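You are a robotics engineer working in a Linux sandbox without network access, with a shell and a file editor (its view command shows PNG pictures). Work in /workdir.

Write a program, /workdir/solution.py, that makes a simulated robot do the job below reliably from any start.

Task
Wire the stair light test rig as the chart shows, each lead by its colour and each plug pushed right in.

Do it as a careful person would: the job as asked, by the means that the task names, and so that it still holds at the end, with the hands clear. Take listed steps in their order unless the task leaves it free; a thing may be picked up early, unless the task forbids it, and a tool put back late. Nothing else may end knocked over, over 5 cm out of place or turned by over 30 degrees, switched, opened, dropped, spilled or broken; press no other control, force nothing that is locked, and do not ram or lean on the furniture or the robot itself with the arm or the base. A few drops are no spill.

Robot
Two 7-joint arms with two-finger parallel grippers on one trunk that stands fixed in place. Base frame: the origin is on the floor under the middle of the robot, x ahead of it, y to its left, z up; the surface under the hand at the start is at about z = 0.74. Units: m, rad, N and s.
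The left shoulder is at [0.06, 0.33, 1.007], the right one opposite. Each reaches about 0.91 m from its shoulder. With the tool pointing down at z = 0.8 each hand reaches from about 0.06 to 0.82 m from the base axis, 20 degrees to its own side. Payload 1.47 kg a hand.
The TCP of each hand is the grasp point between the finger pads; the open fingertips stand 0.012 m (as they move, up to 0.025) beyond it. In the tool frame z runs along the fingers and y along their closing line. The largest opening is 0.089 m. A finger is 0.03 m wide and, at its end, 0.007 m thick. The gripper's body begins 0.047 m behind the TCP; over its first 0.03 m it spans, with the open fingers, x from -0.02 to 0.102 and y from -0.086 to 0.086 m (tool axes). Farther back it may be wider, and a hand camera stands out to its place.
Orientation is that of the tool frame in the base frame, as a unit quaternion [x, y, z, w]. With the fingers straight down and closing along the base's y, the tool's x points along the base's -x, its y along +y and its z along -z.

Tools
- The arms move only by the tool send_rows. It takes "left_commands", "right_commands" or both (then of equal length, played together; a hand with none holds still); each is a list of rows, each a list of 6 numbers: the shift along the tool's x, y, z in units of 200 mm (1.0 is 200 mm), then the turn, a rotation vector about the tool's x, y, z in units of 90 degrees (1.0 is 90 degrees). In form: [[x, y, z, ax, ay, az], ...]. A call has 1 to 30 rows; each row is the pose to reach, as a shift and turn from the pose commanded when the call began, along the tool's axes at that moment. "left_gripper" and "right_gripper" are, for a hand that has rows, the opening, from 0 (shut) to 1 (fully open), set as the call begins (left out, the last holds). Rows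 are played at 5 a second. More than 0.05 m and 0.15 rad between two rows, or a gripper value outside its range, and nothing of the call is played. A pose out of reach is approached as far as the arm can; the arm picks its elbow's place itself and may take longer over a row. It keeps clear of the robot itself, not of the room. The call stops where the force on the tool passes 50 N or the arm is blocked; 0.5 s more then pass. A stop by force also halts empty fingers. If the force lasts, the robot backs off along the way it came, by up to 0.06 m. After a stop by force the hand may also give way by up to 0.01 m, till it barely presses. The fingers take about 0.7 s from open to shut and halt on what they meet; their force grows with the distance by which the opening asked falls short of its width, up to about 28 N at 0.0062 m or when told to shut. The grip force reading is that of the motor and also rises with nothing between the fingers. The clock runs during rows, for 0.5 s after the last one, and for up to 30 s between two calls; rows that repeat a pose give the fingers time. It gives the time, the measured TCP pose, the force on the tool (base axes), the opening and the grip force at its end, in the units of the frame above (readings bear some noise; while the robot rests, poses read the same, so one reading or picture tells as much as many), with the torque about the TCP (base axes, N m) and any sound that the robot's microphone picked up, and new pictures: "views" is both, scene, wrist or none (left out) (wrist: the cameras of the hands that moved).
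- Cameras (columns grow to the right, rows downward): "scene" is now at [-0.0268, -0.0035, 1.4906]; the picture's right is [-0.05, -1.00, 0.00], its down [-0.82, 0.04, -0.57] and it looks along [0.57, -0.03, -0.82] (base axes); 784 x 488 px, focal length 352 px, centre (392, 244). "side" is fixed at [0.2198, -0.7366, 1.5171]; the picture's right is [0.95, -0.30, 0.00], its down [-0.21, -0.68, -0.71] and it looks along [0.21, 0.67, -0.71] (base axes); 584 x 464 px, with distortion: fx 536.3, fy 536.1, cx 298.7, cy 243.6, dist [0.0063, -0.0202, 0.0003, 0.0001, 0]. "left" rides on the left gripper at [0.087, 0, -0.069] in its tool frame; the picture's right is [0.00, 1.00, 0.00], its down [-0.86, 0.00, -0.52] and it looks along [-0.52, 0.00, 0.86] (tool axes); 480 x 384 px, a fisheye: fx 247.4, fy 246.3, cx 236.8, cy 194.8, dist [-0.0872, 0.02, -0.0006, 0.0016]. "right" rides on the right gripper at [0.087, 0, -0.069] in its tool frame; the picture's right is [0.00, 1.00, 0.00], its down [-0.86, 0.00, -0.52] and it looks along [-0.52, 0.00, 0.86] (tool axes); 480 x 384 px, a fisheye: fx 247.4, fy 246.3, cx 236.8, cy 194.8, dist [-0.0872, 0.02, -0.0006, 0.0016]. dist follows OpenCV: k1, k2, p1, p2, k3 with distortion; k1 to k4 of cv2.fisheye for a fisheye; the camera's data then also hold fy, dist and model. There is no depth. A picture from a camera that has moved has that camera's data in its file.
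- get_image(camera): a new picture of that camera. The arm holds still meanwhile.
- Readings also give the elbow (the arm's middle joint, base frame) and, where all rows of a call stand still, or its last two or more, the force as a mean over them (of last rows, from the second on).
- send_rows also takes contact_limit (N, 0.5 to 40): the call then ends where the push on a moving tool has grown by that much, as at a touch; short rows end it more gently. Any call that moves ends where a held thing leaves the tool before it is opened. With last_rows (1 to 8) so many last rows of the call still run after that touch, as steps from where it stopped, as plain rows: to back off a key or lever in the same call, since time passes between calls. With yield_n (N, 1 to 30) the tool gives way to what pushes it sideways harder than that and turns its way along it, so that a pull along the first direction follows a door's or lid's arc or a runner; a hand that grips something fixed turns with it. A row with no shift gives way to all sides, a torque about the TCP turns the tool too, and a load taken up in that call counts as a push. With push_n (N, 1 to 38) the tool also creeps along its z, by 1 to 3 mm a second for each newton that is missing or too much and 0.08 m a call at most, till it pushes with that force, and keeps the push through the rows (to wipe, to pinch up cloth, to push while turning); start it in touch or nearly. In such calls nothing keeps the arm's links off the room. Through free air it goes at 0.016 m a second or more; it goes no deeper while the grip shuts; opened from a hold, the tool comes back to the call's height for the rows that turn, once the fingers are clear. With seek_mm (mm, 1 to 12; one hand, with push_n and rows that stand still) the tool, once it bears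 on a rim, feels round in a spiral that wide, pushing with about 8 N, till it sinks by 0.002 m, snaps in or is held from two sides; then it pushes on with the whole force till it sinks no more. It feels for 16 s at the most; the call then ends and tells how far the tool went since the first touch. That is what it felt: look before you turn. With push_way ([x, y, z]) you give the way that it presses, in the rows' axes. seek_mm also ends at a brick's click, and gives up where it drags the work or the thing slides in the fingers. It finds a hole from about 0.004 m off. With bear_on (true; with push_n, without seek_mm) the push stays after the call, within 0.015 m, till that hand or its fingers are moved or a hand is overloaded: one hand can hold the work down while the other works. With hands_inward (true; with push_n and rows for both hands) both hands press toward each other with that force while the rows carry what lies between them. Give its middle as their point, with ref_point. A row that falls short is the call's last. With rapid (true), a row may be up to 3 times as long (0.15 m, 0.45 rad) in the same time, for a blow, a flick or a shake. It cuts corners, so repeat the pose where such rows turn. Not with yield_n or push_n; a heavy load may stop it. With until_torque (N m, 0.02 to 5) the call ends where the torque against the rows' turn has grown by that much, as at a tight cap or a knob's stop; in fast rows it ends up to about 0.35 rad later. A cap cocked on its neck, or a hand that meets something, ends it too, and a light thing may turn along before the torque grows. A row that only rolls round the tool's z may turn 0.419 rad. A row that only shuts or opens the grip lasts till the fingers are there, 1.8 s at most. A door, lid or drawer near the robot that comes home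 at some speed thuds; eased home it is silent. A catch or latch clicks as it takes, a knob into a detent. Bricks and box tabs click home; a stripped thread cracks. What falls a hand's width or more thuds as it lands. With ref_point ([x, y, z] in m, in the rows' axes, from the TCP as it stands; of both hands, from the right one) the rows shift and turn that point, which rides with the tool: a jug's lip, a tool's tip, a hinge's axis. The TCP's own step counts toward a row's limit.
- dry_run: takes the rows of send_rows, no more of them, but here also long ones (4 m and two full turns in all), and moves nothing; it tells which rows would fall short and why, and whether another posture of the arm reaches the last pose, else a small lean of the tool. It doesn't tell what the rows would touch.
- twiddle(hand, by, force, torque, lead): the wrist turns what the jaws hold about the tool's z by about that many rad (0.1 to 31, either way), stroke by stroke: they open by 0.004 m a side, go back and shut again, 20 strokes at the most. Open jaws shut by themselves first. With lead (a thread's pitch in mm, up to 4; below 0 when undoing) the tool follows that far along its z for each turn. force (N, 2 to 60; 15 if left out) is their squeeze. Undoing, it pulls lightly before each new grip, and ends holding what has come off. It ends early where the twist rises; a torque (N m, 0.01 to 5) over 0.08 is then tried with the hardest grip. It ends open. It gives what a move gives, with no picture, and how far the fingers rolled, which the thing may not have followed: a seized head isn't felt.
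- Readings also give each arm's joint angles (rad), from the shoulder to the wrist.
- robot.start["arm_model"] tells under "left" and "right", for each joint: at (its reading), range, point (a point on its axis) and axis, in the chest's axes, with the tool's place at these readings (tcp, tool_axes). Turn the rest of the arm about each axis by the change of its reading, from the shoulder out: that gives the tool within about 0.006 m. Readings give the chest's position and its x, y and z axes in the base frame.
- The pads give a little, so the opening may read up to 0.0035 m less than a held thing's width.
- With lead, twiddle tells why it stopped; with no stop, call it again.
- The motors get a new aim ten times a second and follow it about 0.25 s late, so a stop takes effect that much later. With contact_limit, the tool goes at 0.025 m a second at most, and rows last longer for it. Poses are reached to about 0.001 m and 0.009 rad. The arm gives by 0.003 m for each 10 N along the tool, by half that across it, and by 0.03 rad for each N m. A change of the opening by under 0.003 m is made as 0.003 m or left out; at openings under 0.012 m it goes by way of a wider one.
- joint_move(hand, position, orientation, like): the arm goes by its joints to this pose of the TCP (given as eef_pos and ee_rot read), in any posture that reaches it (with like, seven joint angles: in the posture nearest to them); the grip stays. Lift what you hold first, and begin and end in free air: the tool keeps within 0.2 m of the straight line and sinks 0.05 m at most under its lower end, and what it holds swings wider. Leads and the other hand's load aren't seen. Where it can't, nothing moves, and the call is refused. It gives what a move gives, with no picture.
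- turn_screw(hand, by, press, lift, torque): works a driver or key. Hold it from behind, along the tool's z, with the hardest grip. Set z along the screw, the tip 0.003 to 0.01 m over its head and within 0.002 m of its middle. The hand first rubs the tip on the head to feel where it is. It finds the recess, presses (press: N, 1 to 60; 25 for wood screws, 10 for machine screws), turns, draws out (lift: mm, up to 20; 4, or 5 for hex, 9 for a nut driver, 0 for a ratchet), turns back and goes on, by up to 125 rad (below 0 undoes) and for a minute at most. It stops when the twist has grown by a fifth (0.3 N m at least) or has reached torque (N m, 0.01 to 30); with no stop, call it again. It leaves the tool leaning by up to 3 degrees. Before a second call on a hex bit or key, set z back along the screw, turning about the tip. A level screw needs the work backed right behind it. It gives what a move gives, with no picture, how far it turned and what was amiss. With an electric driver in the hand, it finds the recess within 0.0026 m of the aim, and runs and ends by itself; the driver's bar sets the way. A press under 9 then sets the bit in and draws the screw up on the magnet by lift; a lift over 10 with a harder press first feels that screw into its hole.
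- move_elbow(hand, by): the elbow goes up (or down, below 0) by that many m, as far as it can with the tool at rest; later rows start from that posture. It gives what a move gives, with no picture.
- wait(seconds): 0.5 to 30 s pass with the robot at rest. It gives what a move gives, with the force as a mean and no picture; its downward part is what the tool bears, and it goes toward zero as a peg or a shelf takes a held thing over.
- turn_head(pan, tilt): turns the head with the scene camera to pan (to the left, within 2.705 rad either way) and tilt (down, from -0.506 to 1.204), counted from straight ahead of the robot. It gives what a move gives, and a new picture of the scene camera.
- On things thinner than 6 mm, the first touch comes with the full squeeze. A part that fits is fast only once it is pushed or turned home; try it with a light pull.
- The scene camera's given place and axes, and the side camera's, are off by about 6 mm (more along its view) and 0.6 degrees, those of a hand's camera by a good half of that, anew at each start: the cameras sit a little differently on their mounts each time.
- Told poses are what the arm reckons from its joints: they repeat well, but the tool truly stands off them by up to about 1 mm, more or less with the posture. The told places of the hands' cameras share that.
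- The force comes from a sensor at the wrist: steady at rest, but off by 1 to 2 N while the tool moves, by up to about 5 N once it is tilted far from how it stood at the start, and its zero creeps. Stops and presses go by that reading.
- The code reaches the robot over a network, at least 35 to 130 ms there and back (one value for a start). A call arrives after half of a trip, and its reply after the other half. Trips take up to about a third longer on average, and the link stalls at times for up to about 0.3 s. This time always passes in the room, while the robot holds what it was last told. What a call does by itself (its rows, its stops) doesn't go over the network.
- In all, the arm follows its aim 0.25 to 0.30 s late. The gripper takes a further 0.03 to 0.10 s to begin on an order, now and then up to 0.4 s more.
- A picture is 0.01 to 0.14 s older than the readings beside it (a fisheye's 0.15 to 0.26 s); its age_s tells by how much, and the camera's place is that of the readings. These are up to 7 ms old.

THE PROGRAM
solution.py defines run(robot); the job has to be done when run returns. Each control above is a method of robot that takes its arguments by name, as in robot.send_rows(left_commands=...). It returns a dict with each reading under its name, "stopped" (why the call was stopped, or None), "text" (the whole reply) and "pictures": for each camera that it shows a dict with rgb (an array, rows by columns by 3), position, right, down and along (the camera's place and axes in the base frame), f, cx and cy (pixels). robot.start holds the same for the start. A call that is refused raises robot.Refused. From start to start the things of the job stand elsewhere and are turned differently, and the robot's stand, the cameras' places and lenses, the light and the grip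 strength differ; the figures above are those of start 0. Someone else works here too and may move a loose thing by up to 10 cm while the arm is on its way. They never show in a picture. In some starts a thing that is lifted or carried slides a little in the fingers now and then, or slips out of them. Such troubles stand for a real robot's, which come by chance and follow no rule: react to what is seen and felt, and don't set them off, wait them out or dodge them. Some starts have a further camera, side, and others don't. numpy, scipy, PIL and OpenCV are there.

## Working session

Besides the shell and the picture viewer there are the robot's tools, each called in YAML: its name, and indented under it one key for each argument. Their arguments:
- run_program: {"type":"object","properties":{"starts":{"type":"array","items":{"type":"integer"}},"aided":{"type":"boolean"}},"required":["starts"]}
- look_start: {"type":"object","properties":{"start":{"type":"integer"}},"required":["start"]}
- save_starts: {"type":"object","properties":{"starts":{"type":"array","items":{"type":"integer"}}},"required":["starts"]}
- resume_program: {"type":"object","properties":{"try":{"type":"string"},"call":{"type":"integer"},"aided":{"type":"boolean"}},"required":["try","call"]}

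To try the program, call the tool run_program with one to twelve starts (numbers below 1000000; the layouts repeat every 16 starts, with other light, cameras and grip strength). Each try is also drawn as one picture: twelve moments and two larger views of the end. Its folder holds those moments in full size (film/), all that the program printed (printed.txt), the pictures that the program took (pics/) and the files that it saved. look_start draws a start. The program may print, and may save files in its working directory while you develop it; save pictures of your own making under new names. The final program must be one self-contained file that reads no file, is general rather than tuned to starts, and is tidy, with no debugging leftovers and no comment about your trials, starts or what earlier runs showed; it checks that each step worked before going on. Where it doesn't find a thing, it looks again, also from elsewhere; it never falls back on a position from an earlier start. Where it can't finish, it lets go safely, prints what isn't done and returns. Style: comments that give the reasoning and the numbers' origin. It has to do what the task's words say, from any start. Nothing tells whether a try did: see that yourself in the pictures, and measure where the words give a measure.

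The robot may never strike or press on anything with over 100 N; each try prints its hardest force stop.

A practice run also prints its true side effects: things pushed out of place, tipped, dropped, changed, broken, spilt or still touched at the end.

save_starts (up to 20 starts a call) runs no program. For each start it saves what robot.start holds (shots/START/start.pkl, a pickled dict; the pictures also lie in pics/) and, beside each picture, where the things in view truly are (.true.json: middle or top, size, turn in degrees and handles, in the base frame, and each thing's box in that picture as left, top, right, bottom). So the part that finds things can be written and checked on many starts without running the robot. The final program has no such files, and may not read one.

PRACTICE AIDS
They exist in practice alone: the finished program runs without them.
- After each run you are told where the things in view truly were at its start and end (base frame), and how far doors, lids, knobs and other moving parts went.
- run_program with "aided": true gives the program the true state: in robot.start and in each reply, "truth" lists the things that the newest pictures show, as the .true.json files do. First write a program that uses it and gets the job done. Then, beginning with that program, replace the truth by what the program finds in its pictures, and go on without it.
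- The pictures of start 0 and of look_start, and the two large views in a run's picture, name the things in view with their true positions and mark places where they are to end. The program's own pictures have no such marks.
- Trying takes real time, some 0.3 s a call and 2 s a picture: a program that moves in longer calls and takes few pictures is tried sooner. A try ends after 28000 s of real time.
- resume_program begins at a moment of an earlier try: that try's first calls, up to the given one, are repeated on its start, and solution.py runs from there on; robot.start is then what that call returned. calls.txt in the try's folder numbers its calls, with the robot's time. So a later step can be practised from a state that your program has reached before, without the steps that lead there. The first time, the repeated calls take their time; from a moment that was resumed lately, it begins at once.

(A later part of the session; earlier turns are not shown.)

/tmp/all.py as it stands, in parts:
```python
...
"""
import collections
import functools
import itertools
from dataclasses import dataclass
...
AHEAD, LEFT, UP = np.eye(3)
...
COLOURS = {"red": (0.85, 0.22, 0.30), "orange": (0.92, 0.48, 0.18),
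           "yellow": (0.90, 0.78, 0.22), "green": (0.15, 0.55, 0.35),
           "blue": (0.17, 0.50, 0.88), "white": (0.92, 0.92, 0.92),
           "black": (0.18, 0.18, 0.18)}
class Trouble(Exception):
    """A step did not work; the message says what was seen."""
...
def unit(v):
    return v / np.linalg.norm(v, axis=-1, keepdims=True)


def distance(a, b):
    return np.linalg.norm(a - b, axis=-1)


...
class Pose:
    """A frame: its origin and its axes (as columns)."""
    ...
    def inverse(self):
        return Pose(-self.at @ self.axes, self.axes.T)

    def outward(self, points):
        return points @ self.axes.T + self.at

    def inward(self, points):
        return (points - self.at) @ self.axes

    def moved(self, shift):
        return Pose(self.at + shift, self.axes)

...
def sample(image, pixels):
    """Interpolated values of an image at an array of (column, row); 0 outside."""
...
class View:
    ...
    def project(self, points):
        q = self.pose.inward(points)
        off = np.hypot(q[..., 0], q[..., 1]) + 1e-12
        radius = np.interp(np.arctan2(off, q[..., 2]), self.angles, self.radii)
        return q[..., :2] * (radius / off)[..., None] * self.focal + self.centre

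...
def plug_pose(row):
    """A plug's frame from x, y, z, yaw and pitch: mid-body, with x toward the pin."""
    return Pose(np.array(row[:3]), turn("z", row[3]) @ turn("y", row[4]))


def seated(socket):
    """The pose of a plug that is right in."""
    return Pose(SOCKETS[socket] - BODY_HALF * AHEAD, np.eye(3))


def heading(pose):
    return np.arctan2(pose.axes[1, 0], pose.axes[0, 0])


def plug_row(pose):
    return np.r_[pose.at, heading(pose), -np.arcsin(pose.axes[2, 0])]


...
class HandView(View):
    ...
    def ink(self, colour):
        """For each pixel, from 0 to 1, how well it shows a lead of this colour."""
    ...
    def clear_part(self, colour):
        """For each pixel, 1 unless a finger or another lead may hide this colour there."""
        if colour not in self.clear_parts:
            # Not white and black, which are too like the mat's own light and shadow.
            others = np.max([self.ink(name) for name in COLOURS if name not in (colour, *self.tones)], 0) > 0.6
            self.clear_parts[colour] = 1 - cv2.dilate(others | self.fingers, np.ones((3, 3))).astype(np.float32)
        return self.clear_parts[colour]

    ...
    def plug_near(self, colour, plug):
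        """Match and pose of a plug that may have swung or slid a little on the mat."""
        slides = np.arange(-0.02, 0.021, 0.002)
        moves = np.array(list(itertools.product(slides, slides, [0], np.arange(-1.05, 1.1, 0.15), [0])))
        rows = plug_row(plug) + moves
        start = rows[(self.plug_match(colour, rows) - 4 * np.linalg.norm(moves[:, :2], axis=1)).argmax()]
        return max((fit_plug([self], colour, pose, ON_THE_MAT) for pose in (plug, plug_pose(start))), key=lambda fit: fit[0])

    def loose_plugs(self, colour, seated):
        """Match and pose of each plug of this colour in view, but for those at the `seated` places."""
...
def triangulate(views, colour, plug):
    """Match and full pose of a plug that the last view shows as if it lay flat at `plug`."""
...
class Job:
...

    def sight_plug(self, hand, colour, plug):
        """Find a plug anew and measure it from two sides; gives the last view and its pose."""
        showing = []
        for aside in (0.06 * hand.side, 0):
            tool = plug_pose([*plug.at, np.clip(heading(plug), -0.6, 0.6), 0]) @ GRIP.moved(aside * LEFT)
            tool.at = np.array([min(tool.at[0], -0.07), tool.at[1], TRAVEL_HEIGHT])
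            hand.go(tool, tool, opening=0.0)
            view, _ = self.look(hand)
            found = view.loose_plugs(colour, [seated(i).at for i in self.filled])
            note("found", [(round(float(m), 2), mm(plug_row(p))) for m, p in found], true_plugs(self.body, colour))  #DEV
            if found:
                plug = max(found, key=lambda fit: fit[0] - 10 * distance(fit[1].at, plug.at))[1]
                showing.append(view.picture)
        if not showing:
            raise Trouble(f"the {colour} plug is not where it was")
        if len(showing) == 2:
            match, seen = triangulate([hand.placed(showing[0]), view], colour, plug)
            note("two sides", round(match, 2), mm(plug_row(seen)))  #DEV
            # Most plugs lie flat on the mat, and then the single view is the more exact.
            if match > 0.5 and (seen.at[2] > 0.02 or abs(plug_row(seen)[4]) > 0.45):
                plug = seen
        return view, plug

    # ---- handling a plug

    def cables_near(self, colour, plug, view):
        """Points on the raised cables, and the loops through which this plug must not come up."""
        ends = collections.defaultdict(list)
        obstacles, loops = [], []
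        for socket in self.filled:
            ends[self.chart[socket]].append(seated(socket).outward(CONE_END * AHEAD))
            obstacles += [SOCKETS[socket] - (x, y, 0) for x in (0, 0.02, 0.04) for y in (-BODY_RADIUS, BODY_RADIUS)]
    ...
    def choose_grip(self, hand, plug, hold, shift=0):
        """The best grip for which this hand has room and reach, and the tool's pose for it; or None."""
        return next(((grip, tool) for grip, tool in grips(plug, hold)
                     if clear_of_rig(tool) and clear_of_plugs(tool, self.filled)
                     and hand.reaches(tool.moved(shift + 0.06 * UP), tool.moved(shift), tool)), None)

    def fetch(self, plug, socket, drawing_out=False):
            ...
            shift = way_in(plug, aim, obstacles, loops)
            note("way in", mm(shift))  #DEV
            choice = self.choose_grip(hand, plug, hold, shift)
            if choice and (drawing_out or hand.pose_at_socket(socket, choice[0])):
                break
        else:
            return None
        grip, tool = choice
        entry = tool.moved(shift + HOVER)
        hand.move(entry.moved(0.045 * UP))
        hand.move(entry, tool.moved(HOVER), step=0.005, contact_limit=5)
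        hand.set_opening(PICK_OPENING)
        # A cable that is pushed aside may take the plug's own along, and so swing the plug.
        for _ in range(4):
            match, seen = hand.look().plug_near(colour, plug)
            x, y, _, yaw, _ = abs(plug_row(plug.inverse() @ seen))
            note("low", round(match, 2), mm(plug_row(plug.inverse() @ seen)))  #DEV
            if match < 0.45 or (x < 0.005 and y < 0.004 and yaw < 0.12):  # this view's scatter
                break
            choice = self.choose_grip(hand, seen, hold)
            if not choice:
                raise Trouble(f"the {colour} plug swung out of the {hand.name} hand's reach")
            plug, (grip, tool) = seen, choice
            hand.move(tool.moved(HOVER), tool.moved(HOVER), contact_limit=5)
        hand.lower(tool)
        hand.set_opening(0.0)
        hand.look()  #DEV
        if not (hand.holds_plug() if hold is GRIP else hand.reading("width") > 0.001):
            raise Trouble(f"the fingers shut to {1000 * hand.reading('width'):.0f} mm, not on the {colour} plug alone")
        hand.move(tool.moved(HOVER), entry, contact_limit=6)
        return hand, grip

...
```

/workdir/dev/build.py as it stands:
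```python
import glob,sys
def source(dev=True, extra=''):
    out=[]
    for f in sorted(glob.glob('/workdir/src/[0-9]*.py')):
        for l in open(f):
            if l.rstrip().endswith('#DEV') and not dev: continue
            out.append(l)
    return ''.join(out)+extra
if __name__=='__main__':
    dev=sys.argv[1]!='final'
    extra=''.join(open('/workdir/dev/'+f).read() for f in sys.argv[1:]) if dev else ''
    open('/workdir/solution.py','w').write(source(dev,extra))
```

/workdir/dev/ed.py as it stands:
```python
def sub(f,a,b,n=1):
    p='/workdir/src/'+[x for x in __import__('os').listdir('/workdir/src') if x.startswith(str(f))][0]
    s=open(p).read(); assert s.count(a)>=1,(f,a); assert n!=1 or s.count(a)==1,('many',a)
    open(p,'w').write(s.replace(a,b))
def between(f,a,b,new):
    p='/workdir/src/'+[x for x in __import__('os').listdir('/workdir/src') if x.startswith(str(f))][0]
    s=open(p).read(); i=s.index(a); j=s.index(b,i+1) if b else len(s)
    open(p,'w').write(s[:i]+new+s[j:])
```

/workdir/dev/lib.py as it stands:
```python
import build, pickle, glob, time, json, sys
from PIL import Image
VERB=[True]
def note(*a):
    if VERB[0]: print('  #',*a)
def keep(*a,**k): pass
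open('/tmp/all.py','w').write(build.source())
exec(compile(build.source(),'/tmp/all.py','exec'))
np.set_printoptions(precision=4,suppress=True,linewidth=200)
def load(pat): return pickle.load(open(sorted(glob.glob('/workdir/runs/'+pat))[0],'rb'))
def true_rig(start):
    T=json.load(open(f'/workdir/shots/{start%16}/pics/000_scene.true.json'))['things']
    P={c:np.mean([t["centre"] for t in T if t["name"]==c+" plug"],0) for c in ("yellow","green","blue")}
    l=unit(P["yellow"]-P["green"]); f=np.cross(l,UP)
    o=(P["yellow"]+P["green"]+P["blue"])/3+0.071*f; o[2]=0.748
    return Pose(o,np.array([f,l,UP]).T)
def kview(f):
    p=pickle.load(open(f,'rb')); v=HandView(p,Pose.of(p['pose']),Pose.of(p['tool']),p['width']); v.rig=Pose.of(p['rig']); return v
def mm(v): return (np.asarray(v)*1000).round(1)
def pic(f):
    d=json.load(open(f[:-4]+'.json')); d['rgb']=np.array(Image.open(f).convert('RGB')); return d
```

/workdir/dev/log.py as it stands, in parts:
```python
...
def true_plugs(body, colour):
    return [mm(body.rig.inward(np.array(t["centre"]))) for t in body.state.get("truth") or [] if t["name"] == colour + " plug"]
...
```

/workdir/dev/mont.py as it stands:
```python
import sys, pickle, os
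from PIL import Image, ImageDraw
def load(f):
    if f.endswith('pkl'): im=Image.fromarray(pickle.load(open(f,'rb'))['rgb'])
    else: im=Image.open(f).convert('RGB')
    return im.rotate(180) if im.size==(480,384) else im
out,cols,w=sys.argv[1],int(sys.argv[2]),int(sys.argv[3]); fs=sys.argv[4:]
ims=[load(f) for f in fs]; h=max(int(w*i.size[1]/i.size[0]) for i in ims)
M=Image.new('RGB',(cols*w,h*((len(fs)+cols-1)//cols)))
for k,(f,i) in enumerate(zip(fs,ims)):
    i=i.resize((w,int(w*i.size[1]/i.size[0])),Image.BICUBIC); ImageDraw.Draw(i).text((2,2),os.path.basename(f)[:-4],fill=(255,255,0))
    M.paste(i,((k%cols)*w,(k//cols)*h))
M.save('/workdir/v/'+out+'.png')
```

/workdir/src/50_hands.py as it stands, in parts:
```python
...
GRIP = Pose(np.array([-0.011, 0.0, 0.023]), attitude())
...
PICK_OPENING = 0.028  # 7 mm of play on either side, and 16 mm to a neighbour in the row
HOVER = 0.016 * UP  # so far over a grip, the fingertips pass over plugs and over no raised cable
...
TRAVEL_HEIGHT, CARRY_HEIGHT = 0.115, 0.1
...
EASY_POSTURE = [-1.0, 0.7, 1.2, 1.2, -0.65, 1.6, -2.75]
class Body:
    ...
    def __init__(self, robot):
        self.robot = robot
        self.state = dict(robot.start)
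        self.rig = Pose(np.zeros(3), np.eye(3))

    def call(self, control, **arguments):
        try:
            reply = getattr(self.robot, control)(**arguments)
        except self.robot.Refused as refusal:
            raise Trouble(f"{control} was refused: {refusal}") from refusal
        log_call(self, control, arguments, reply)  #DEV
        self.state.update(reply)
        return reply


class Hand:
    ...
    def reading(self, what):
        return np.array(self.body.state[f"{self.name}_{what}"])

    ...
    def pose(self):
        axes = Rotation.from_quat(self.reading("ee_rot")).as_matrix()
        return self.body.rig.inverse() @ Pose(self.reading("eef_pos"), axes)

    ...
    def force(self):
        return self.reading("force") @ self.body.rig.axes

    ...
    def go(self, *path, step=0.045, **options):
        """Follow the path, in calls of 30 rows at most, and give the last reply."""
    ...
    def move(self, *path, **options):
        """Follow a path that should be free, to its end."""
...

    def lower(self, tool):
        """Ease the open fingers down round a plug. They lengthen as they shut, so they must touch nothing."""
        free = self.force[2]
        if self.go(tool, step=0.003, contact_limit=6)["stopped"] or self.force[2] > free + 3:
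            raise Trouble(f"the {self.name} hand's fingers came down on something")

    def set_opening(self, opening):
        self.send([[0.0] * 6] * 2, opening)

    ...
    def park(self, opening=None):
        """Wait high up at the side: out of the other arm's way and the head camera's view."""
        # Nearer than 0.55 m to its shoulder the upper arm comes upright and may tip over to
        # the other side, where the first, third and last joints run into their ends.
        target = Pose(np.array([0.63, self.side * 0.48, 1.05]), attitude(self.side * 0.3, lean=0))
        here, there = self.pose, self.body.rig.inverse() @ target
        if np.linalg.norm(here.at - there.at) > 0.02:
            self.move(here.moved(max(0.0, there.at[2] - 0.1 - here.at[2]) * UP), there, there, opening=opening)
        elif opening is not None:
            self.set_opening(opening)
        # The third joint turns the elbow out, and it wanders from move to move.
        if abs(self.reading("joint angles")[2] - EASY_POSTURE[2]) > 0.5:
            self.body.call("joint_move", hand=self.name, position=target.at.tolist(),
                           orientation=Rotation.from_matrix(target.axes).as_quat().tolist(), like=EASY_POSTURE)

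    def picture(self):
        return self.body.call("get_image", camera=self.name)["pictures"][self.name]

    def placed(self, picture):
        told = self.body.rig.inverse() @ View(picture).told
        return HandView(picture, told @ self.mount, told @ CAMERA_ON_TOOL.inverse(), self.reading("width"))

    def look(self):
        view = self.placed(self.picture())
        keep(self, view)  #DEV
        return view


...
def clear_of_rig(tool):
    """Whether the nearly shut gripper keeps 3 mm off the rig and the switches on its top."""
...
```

```bash
cd /workdir; for s in 9 0 7 12; do echo == $s; grep -v "get_image\|set_opening" runs/015_start$s/log.txt | sed -E 's/ w=[0-9]+ / /; s/ r=.* q=/ q=/; s/ n=[0-9]+//; s/\{.*\}//; s/<[a-z_]+//' | cut -c1-140; done
```

```text
== 9
c1 t=3.8 park L at=[629.9 480.4 1049.6] q=[-0.4 0.4 0.2 1.3 -0.1 1.5 -3.1]   
c2 t=5.8 park joint_move L at=[629.9 480.1 1050. ] q=[-1. 0.7 1.2 1.2 -0.6 1.6 -2.8]   
c4 t=10.5 park R at=[629.5 -480.6 1050.3] q=[-0.4 0.4 0.2 1.3 -0.1 1.5 -3.1]   
c5 t=12.4 park joint_move R at=[629.6 -480.3 1049.8] q=[-1. 0.7 1.2 1.2 -0.6 1.6 -2.8]   
c11 t=18.7 _run_code move_elbow L at=[630.1 479.9 1050.5] q=[-0.7 0.5 0.6 1.3 -0.3 1.5 -2.9]   
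  # [0.2122 0.4161 1.248 ]
c12 t=20.3 _run_code move_elbow L at=[630.3 479.6 1050. ] q=[-1. 0.9 1.5 1.2 -0.9 1.7 -2.6]   
  # [0.222  0.501  1.1891] [ 0.2109 -0.467   1.223 ]
  # find_rig [0.46, 0.76]
  # Pose(at=array([0.5572, 0.0207, 0.748 ]), axes=array([[ 1.    , -0.0043,  0.    ],
       [ 0.0043,  1.    ,  0.    ],
       [ 0.    ,  0.    ,  1.    ]]))
== 0
c1 t=3.0 park L at=[630.4 480.7 1050.1] q=[-0.4 0.4 0.2 1.3 -0.1 1.5 -3.1]   
c2 t=5.0 park joint_move L at=[630.2 479.9 1050.1] q=[-1. 0.7 1.2 1.2 -0.6 1.6 -2.8]   
c4 t=9.9 park R at=[629.6 -481.3 1050.2] q=[2.1 -1.1 -1.4 1.2 -1.1 1.9 -2.6]   
c5 t=14.5 park joint_move R at=[629.8 -480.2 1050. ] q=[-1. 0.7 1.2 1.2 -0.6 1.6 -2.8]   
c11 t=21.1 _run_code move_elbow L at=[629.9 480. 1050.3] q=[-0.7 0.5 0.6 1.3 -0.3 1.5 -3. ]   
  # [0.211 0.414 1.249]
c12 t=22.8 _run_code move_elbow L at=[629.8 479.9 1050.1] q=[-1. 0.9 1.5 1.2 -0.9 1.8 -2.6]   
  # [0.2209 0.5021 1.188 ] [ 0.212  -0.4679  1.223 ]
  # find_rig [0.48, 0.83]
  # Pose(at=array([ 0.5745, -0.085 ,  0.748 ]), axes=array([[ 1.    , -0.0019,  0.    ],
       [ 0.0019,  1.    ,  0.    ],
       [ 0.    ,  0.    ,  1.    ]]))
== 7
c1 t=3.8 park L at=[630.1 479.9 1049.5] q=[-0.4 0.4 0.2 1.3 -0.1 1.5 -3.1]   
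c2 t=5.9 park joint_move L at=[630. 480. 1050.2] q=[-1. 0.7 1.2 1.2 -0.6 1.6 -2.8]   
c4 t=9.7 park R at=[630.2 -480.7 1050.2] q=[2.2 -0.7 -1.9 1.2 -0.7 1.6 -2.7]   
c5 t=14.4 park joint_move R at=[630.1 -479.8 1050.4] q=[-1. 0.7 1.2 1.2 -0.6 1.6 -2.8]   
c11 t=20.9 _run_code move_elbow L at=[630.3 479.6 1050.4] q=[-0.7 0.5 0.6 1.3 -0.3 1.5 -2.9]   
  # [0.2119 0.416  1.2479]
c12 t=22.6 _run_code move_elbow L at=[630.1 479.7 1050.1] q=[-1. 0.9 1.5 1.2 -0.9 1.7 -2.6]   
  # [0.2209 0.501  1.1902] [ 0.212 -0.468  1.223]
  # find_rig [0.34, 0.85]
  # Pose(at=array([ 0.5684, -0.0827,  0.748 ]), axes=array([[ 1.    ,  0.0085,  0.    ],
       [-0.0085,  1.    ,  0.    ],
       [ 0.    ,  0.    ,  1.    ]]))
== 12
c1 t=3.2 park L at=[630.1 480.3 1050.3] q=[-0.4 0.4 0.2 1.3 -0.1 1.5 -3.1]   
c2 t=5.3 park joint_move L at=[629.8 479.9 1050.4] q=[-1. 0.7 1.2 1.2 -0.6 1.6 -2.8]   
c4 t=10.2 park R at=[628.9 -480.6 1050.4] q=[2.1 -1. -1.5 1.2 -1. 1.8 -2.6]   
c5 t=14.5 park joint_move R at=[630. -479.9 1050.2] q=[-1. 0.7 1.2 1.2 -0.6 1.6 -2.8]   
c11 t=20.8 _run_code move_elbow L at=[629.7 479.8 1050.3] q=[-0.7 0.5 0.6 1.3 -0.3 1.5 -2.9]   
  # [0.2122 0.416  1.2479]
c12 t=22.4 _run_code move_elbow L at=[629.7 480.4 1050.2] q=[-1. 0.9 1.5 1.2 -0.9 1.8 -2.6]   
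  # [0.2209 0.5022 1.189 ] [ 0.211  -0.467   1.2238]
  # find_rig [0.29, 0.78]
  # Pose(at=array([ 0.5786, -0.0714,  0.748 ]), axes=array([[ 0.9997,  0.0232,  0.    ],
       [-0.0232,  0.9997,  0.    ],
       [ 0.    ,  0.    ,  1.    ]]))
```

```bash
cd /workdir; for r in runs/01[23]_*; do echo $r $(grep "========= .* press" $r/log.txt | awk '{print $5}' | tr '\n' ' '); done; cat > dev/st.py <<'E'
import re,glob,numpy as np,collections
gaps=collections.defaultdict(list); dF=[]
for d in sorted(glob.glob('/workdir/runs/01[23]_*')):
    L=open(d+'/log.txt').read().split('\n'); F=lambda l: np.array(re.search(r'F=\[(.*?)\]',l)[1].split(','),float)
    for i,l in enumerate(L):
        if '# done' in l:
            w=L[i-1].split(); gaps[w[2],'True' in l].append(float(w[4]))
        if 'lower<fetch' in l and 'set_opening' in L[i+1]:
            j=max(k for k in range(i) if ' F=' in L[k])
            dF.append((d[-9:],l.split()[0],F(l)-F(L[j]),F(L[i+1])-F(L[j])))
    for l in L[-40:]:
        if '# socket' in l: w=l.split(); gaps[w[2],'end'].append(float(w[4]))
for k in sorted(gaps,key=str): print(k,len(gaps[k]),min(gaps[k]),np.median(gaps[k]).round(1),max(gaps[k]))
print(len(dF),np.std([x[2] for x in dF],0))
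for x in dF:
    if max(np.linalg.norm(x[2]),np.linalg.norm(x[3]))>1.3: print(*x)
E
python3 dev/st.py
```

```text
runs/012_start102 -54.0 -254.0 160.0 254.0 54.0 -290.0 -160.0 124.0 -124.0 -218.0
runs/012_start35 -54.0 -254.0 290.0 160.0 254.0 54.0 18.0 -290.0 -160.0 124.0 -124.0 -218.0 -18.0
runs/012_start42 -254.0 290.0 254.0 54.0 18.0 218.0 -290.0 124.0 -124.0 -218.0 -18.0
runs/012_start57 -54.0 -254.0 290.0 254.0 18.0 -290.0 -160.0 124.0 -124.0 -18.0
runs/013_start118 218.0 -290.0 -160.0 -54.0 -254.0 290.0 254.0 -218.0 -218.0 -218.0 -218.0
runs/013_start51 18.0 218.0 -290.0 -160.0 -54.0 -254.0 290.0 160.0 254.0 54.0 -218.0 -18.0
runs/013_start61 18.0 218.0 -290.0 -54.0 -254.0 290.0 254.0 54.0 -124.0 124.0 -218.0 -18.0
runs/013_start73 18.0 218.0 -290.0 -160.0 -254.0 160.0 254.0 54.0 -124.0 124.0 -18.0
('black', 'end') 16 -2.4 -1.2 0.1
('black', False) 14 1.6 2.7 4.8
('black', True) 2 -1.5 -0.8 -0.1
('blue', 'end') 15 -1.2 0.2 1.5
('blue', False) 12 2.8 4.8 5.6
('blue', True) 4 0.3 0.6 1.6
('green', 'end') 15 -2.5 -1.5 2.6
('green', False) 12 2.1 3.1 4.0
('green', True) 3 -2.0 -1.5 -0.9
('orange', 'end') 15 -0.8 -0.1 1.4
('orange', False) 14 1.4 4.2 10.7
('orange', True) 2 -0.8 -0.2 0.4
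('red', 'end') 14 -1.0 0.1 1.0
('red', False) 10 3.0 4.6 11.2
('red', True) 5 -0.9 -0.1 0.3
('white', 'end') 12 -2.4 -0.8 0.2
('white', False) 11 3.2 3.7 5.5
('white', True) 3 0.4 0.4 0.4
('yellow', 'end') 14 -0.9 0.6 1.6
('yellow', False) 14 4.1 4.8 7.3
('yellow', True) 2 -0.3 0.4 1.0
121 [0.31267424 0.38219365 0.4444176 ]
_start102 c339 [ 0.5 -0.5  1.7] [-1.3 -1.4  0. ]
_start102 c394 [ 0.1 -0.6  2.2] [0.  0.7 3.7]
_start102 c470 [-0.5  0.1  0.6] [-0.8  1.  -0.3]
_start102 c588 [0.  0.2 0.2] [-1.8  1.8  2.5]
2_start35 c85 [ 0.1 -0.2  0.6] [-0.1 -1.7  2.6]
2_start35 c488 [-0.4  1.   1.4] [0.1 1.6 0.8]
2_start35 c728 [-0.2  0.   0.1] [-0.7  0.8  2.1]
2_start42 c266 [ 0.2 -0.9  0.5] [ 1.1 -2.6  2.4]
2_start42 c318 [-0.2 -0.4  0.2] [-1.3 -0.7 -0.2]
2_start57 c308 [-0.2 -0.3  0.5] [-1.2 -0.7 -0.1]
2_start57 c380 [1.2 0.2 1.3] [0.2 0.7 1. ]
2_start57 c407 [-0.1  0.1  0.4] [-0.4 -0.3  1.9]
2_start57 c434 [0.1 0.1 0.7] [1.  0.3 1.7]
_start118 c183 [ 0.1 -0.6  0.5] [ 0.  -1.5  0.4]
_start118 c227 [0.5 1.4 1.6] [ 2.9 -0.3  0.5]
_start118 c274 [1.  1.8 1.8] [2.1 3.8 2.6]
3_start61 c243 [0.2 1.  1.3] [2.3 0.1 0.6]
3_start61 c333 [ 0.8 -0.8  0.7] [ 0.4 -0.9  0.5]
3_start73 c240 [1.2 0.6 1.1] [2.1 0.4 2.8]
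```

```bash
cd /workdir; grep -A32 "========= yellow .* 54.0" runs/013_start118/log.txt | grep "insert<wire" | head -1 | cut -c1-220;  grep -A24 "========= yellow press 54.0" runs/012_start102/log.txt | grep "push<" | tail -2 | cut -c1-220; F=""; for r in 013_start51 013_start61 013_start73; do n=$(grep -n "========= red \[" runs/$r/log.txt | cut -d: -f1); for k in $n; do F="$F $(dev/K $r $k $((k+25)) | sed -n '2,4p')"; done; done; python3 dev/mont.py a 6 320 $F
```

```text
c491 t=928.8 w=3129 insert<wire L n=11 at=[-54.7 53.7 64.9] r=[0.004 -0.003 0.004] F=[-0.7, -0.4, -0.2] T=[0.05, -0.15, 0.01] w=14.0 g=25.9 q=[-2.3 -1. 2.8 1.2 0.2 0.8 -2.6] {'contact_limit': 6}  
c271 t=471.6 w=1780 push<press_home L n=1 at=[-26.6 54.1 60.1] r=[-0.001 -0.003 -0.005] F=[-18.3, -0.4, -2.2] T=[-0.14, 0.33, -0.11] w=14.0 g=28.3 q=[0.3 1.2 0.7 0.9 -0.9 1.1 -2.2]   heard: snap
c272 t=472.5 w=1786 push<press_home L n=1 at=[-25.9 54.1 59.6] r=[-0.009 -0.013 -0.007] F=[-3.5, -6.6, -4.3] T=[-0.19, 0.31, -0.24] w=14.0 g=27.9 q=[0.3 1.2 0.7 1. -0.9 1.1 -2.2]   
```

View /workdir/v/a.png

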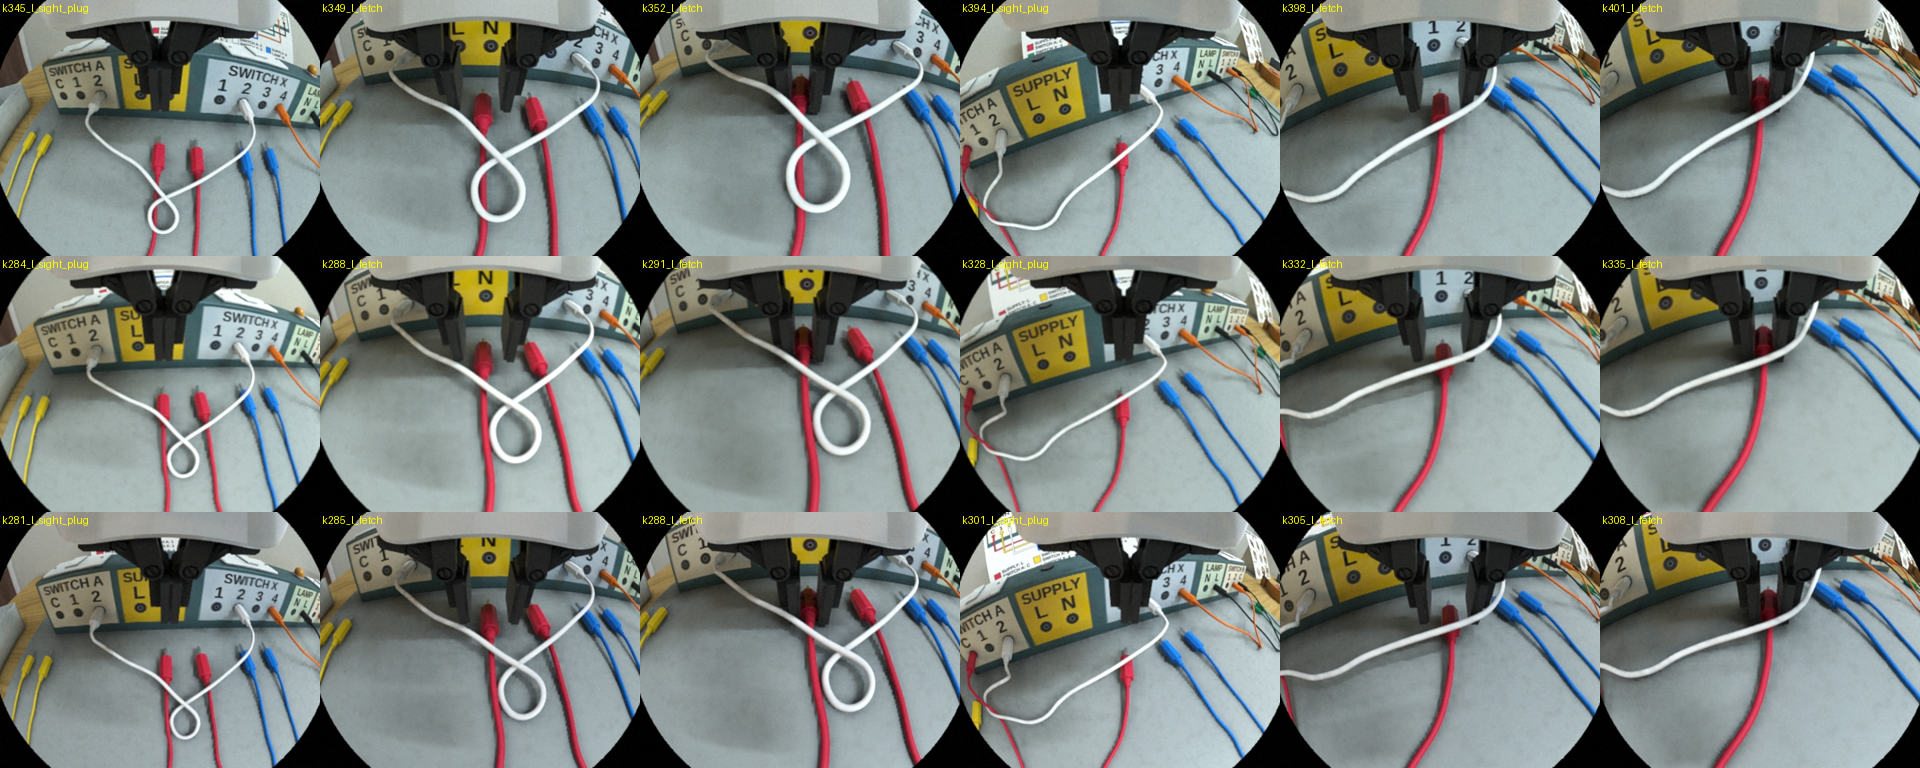

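```bash
cd /workdir/dev; cp -r ../src /tmp/src_013; cat > t21.py <<'E'
# match scores on kept sight pictures
from lib import *
out={}
fs=sorted(glob.glob('/workdir/runs/01[23]_*/k*_sight_plug.pkl'))
import re
for f in fs:
    d=f.rsplit('/',1)[0]; n=int(re.search(r'/k(\d+)',f)[1])
    L=open(d+'/log.txt').read(); i=L.index(f'\nc{n} '); col=re.findall(r'========= (\w+)',L[:i])[-1]
    v=kview(f)
    tr=[v.rig.inward(np.array(t['centre'])) for t in v.picture['truth'] or [] if t['name']==col+' plug']
    out[f]=(col,[(m,plug_row(p)) for m,p in v.loose_plugs(col,[])],tr)
pickle.dump(out,open(sys.argv[1],'wb'))
E
time python3 t21.py /tmp/m0.pkl
cat > e.py <<'E'
from ed import *
sub(40,'''            # Not white and black, which are too like the mat's own light and shadow.
            others = np.max([self.ink(name) for name in COLOURS if name not in (colour, *self.tones)], 0) > 0.6
''','''            # White and black count only where they are beyond the mat's own light and shadow.
            others = np.any([self.ink(name) > (0.95 if name in self.tones else 0.6) for name in COLOURS if name != colour], 0)
''')
E
python3 e.py; python3 t21.py /tmp/m1.pkl
cat > t22.py <<'E'
import pickle,numpy as np,sys,collections
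np.set_printoptions(precision=2,suppress=True,linewidth=200)
a,b=[pickle.load(open(f,'rb')) for f in sys.argv[1:3]]
D=collections.defaultdict(list)
for f in a:
    A,B=[[(m,p) for m,p in x[f][1] if p[0]<-0.03] for x in (a,b)]
    for m,p in A:
        c=[(n,q) for n,q in B if np.linalg.norm(q[:3]-p[:3])<0.015]
        if not c: print('lost',f[14:],a[f][0],round(m,2),p*1000)
        else:
            D[a[f][0]].append(c[0][0]-m)
            if np.linalg.norm(c[0][1][:3]-p[:3])>0.002: print('moved',f[14:],a[f][0],round(m,2),round(c[0][0],2),(p*1000).round(),(c[0][1]*1000).round(),(np.array(a[f][2])*1000).round()[:,:2].tolist() if a[f][2] else '')
    for m,p in B:
        if not [1 for n,q in A if np.linalg.norm(q[:3]-p[:3])<0.015]: print('new',f[14:],a[f][0],round(m,2),p*1000)
for k,v in D.items(): print(k,len(v),np.percentile(v,[0,10,50,90,100]))
E
python3 t22.py /tmp/m0.pkl /tmp/m1.pkl
```

```text
moved 012_start102/k307_r_sight_plug.pkl white 0.76 0.94 [ -54. -261.    7. 2449.    0.] [ -52. -263.    7. -716.    0.] [[-10.0, 18.0], [-48.0, -264.0]]
lost 012_start35/k433_r_sight_plug.pkl white 0.59 [-139.28  -71.67    7.    440.07   -0.  ]
lost 012_start35/k445_r_sight_plug.pkl white 0.57 [-138.73  -70.76    7.    415.11    0.  ]
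lost 012_start35/k481_l_sight_plug.pkl white 0.5 [-102.86  -98.85    7.    878.93    0.  ]
lost 012_start35/k483_l_sight_plug.pkl white 0.55 [-110.98 -106.93    7.    982.52   -0.  ]
new 013_start118/k347_l_sight_plug.pkl red 0.67 [  -60.59   130.52     7.   -1148.55    -0.  ]
new 013_start118/k349_l_sight_plug.pkl red 0.64 [  -61.25   128.66     7.   -1147.27    -0.  ]
new 013_start118/k381_l_sight_plug.pkl red 0.58 [  -59.46   129.55     7.   -1145.97    -0.  ]
new 013_start118/k413_l_sight_plug.pkl red 0.56 [  -60.73   126.71     7.   -1160.67     0.  ]
orange 64 [-0.07 -0.05  0.    0.    0.14]
red 50 [-0.13 -0.07 -0.02  0.08  0.12]
yellow 48 [-0.1  -0.08 -0.02  0.    0.  ]
white 60 [-0.09 -0.02  0.    0.    0.18]
black 52 [-0.05  0.    0.    0.    0.13]
blue 56 [-0.1  -0.06  0.    0.05  0.11]
green 46 [-0.02 -0.    0.    0.    0.01]
real	1m23.486s
user	1m20.055s
sys	0m2.712s
```

```bash
cd /workdir/dev; cat > t23.py <<'E'
from lib import *
T=[]
for a in sys.argv[1:]:
    f,c=a.split(':'); v=kview(glob.glob('/workdir/runs/'+f+'*')[0]); im=v.rgb.astype(np.uint8); m=im.copy(); m[v.clear_part(c)<0.5]=(255,0,255)
    T.append(np.vstack([im,m]))
Image.fromarray(np.hstack(T)).save('/workdir/v/a.png')
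E
python3 t23.py 012_start35/k433:white 012_start35/k481:white 013_start118/k269:red 013_start51/k345:red
```

```text
(no output)
```

View /workdir/v/a.png

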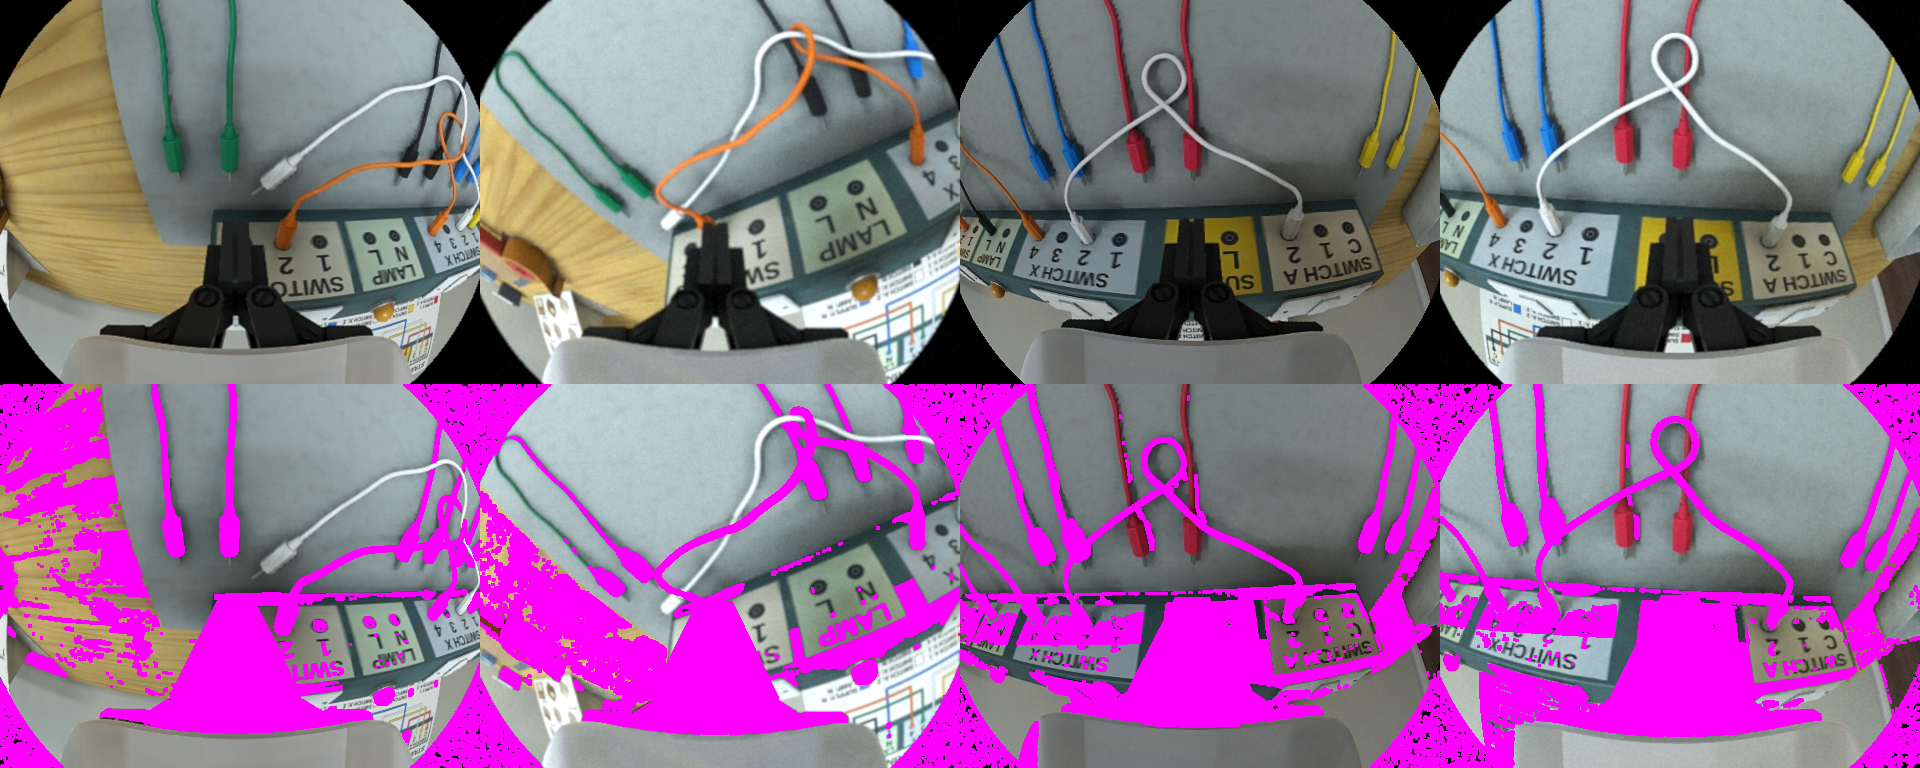

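```bash
cd /workdir/dev; cat > e.py <<'E'
from ed import *
between(40,'            # White and black count only','            self.clear_parts[colour] = ','''            # White counts only beyond the mat's brightest patches; black is too like a plug's shadow.
            others = np.any([self.ink(name) > (0.95 if name == "white" else 0.6)
                             for name in COLOURS if name not in (colour, "black")], 0)
''')
sub(10,'import collections\n','import collections\nimport contextlib\n')
sub(50,'''        self.state.update(reply)
''','''        self.state.update(reply)
        self.snaps += "snap" in reply["text"]
''')
sub(50,'''        self.rig = Pose(np.zeros(3), np.eye(3))

    def call''','''        self.rig = Pose(np.zeros(3), np.eye(3))
        self.snaps = 0  # how often the microphone has heard a plug snap home

    def call''')
between(50,'        if np.linalg.norm(here.at - there.at) > 0.02:','    def picture','''        if distance(here.at, there.at) > 0.02:
            # Up first, and a little toward the robot, as a stretched arm has to.
            rise = max(0.0, there.at[2] - 0.1 - here.at[2]) * (UP - 0.3 * AHEAD)
            self.move(here.moved(rise), there, there, opening=opening)
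        elif opening is not None:
            self.set_opening(opening)
        # The third joint turns the elbow out, and it wanders from move to move.
        if abs(self.reading("joint angles")[2] - EASY_POSTURE[2]) > 0.45:
            with contextlib.suppress(Trouble):  # refused, the arm does as well as it can till next time
                self.body.call("joint_move", hand=self.name, position=target.at.tolist(),
                               orientation=Rotation.from_matrix(target.axes).as_quat().tolist(), like=EASY_POSTURE)

''')
between(50,'    def lower(self','    def set_opening','''    def lower(self, *path):
        """Ease the open fingers down round a plug. They lengthen as they shut, so they must touch nothing."""
        free = self.force[2]
        if self.go(*path, step=0.003, contact_limit=6)["stopped"] or self.force[2] > free + 2.5:
            raise Trouble(f"the {self.name} hand's fingers came down on something")

''')
open('/workdir/src/60_plan.py','a').write('''def landing(view, colour, tool, shift):
    """The shift along a plug at which the open fingers go down to the mat, to slide on to `tool`.

    A low cable is then pushed aside and not pinned under a fingertip, where it may stick.
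    The fingers come by the way in, `shift`, and don't overshoot.
    """
    soles = tool.outward(np.array([(x, side * (PICK_OPENING / 2 + y), z) for x in np.arange(-0.02, 0.021, 0.002)
                                   for side in (1, -1) for y in (0, 0.004, 0.008) for z in (0.008, 0.015, 0.022)]))
    along = unit(-tool.axes[:, 0] * (1, 1, 0))
    # Over this range the fingers still straddle the plug's body.
    choices = [along * length for length in np.arange(-0.016, 0.025, 0.004)
               if length * (along @ shift) >= 0 and clear_of_rig(tool.moved(along * length))]
    # One cable across one sole covers a twentieth of all, so it is worth twice the longest slide.
    return max(choices, default=np.zeros(3), key=lambda choice: (
        sample(view.clear_part(colour), view.project(soles + choice)).mean() - np.linalg.norm(choice)))


''')
between(70,'    def sight_plug','    # ---- handling','''    def sight_plug(self, hand, colour, expected):
        """Find a plug anew, if it can be from two sides; gives the last view that shows it, and its pose."""
        plug, sightings = expected, []
        # From the side, from right behind and, while a cable or a finger hides it, from elsewhere.
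        for count, (aside, rise) in enumerate(((0.06, 0), (0, 0), (-0.06, 0), (0.12, 0.04), (0, 0.08))):
            over = plug_pose([*plug.at, np.clip(heading(plug), -0.6, 0.6), 0])
            tool = over @ GRIP.moved(hand.side * aside * LEFT)
            tool.at = np.array([min(tool.at[0], -0.07), tool.at[1], TRAVEL_HEIGHT + rise])
            hand.go(tool, tool, opening=0.0)
            view, _ = self.look(hand)
            found = view.loose_plugs(colour, [seated(i).at for i in self.filled])
            note("found", [(round(float(m), 2), mm(plug_row(p))) for m, p in found], true_plugs(self.body, colour))  #DEV
            # Its twin lies 44 mm off, which outweighs any difference in how well the two match.
            sightings += [(match - 10 * distance(seen.at, expected.at), seen, view.picture) for match, seen in found]
            if sightings:
                plug = max(sightings, key=lambda sighting: sighting[0])[1]
                if count:
                    break
        else:
            raise Trouble(f"the {colour} plug is not where it was")
        # A plug that its cable holds off the mat seems to lie up to 25 mm apart in two views.
        plugs, views = zip(*((seen, hand.placed(picture)) for _, seen, picture in sightings
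                             if distance(seen.at, plug.at) < 0.028))
        if len(views) > 1:
            match, seen = triangulate(views, colour, plugs[-1])
            note("two sides", round(match, 2), mm(plug_row(seen)))  #DEV
            # Most plugs lie flat on the mat, and then the single view is the more exact.
            if match > 0.5 and (seen.at[2] > 0.02 or abs(plug_row(seen)[4]) > 0.45):
                return views[-1], seen
        return views[-1], plugs[-1]

''')
between(70,'        entry = tool.moved(shift + HOVER)','        hand.set_opening(0.0)','''        entry = tool.moved(shift + HOVER)
        short = landing(view, colour, tool, shift)
        note("landing", mm(short))  #DEV
        hand.move(entry.moved(0.045 * UP))
        hand.move(entry, tool.moved(short + HOVER), step=0.005, contact_limit=5)
        hand.set_opening(PICK_OPENING)
        # A cable that is pushed aside may take the plug's own along, and so swing the plug.
        for _ in range(4):
            match, seen = hand.look().plug_near(colour, plug)
            x, y, _, yaw, _ = abs(plug_row(plug.inverse() @ seen))
            note("low", round(match, 2), mm(plug_row(plug.inverse() @ seen)))  #DEV
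            if match < 0.45 or (x < 0.005 and y < 0.004 and yaw < 0.12):  # this view's scatter
                break
            choice = self.choose_grip(hand, seen, hold)
            if not choice:
                raise Trouble(f"the {colour} plug swung out of the {hand.name} hand's reach")
            plug, (grip, tool), short = seen, choice, 0
            hand.move(tool.moved(HOVER), tool.moved(HOVER), contact_limit=5)
        hand.lower(tool.moved(short), tool)
''')
E
python3 e.py
cat > t24.py <<'E'
from lib import *
import re
for f in sorted(glob.glob('/workdir/runs/013_*/k*_sight_plug.pkl'))[1::2]:
    d=f.rsplit('/',1)[0]; n=int(re.search(r'/k(\d+)',f)[1])
    L=open(d+'/log.txt').read(); i=L.index(f'\nc{n} '); col=re.findall(r'========= (\w+)',L[:i])[-1]
    m=re.search(r'way in \[(.*?)\]',L[i:i+1500])
    if not m: continue
    shift=np.array(m[1].split(),float)/1000
    v=kview(f); P=[p for _,p in v.loose_plugs(col,[]) if p.at[0]<-0.03]
    if not P: continue
    p=min(P,key=lambda p:distance(p.at[:2],v.tool.at[:2]))
    s=landing(v,col,p@GRIP,shift)
    if np.linalg.norm(s)>1e-3 or col=='red': print(f[14:-15],col,mm(plug_row(p)),mm(shift),mm(s))
E
python3 t24.py
```

```text
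013_start118/k178_r orange [-75.8 194.4   7.   13.5  -0. ] [-24.  32.   0.] [-4.  -0.1 -0. ]
013_start118/k269_l red [-75.2 129.9   7.  -49.3   0. ] [ 4. -4.  0.] [24.  -1.2  0. ]
013_start118/k302_l red [ -67.5  127.5    7.  -520.1    0. ] [12.  0.  0.] [17.4 -9.9  0. ]
013_start51/k230_l orange [-74.2 192.9   7.  -11.6  -0. ] [-24.  32.   0.] [-8.   0.1 -0. ]
013_start51/k345_l red [-71.1 133.1   7.   38.6   0. ] [0. 0. 0.] [20.   0.8  0. ]
013_start51/k394_l red [ -72.1   82.3    7.  -474.1    0. ] [16.  8.  0.] [17.8 -9.1  0. ]
013_start51/k531_l blue [-74.2  22.4   7.   -6.9   0. ] [ -8. -20.   0.] [-8.   0.1 -0. ]
013_start61/k190_l orange [-73.6 193.7   7.    0.2   0. ] [-12.  36.   0.] [-8. -0. -0.]
013_start61/k284_l red [-75.1 130.    7.  -49.2   0. ] [ 4. -4.  0.] [ 0. -0.  0.]
013_start61/k328_l red [ -72.5   83.5    7.  -408.8    0. ] [24.  8.  0.] [ 0. -0.  0.]
013_start73/k209_l orange [-74.1 193.9   7.    1.    0. ] [-24.  32.   0.] [-4. -0. -0.]
013_start73/k281_l red [-74.9 131.1   7.  -55.7   0. ] [ 0. -4.  0.] [24.  -1.3  0. ]
013_start73/k301_l red [ -72.8   84.3    7.  -424.7   -0. ] [24.  8.  0.] [ 0. -0.  0.]
```

```bash
cd /workdir/dev; python3 t23.py 013_start61/k284:red 013_start61/k328:red 013_start73/k301:red 013_start51/k230:orange
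```

```text
(no output)
```

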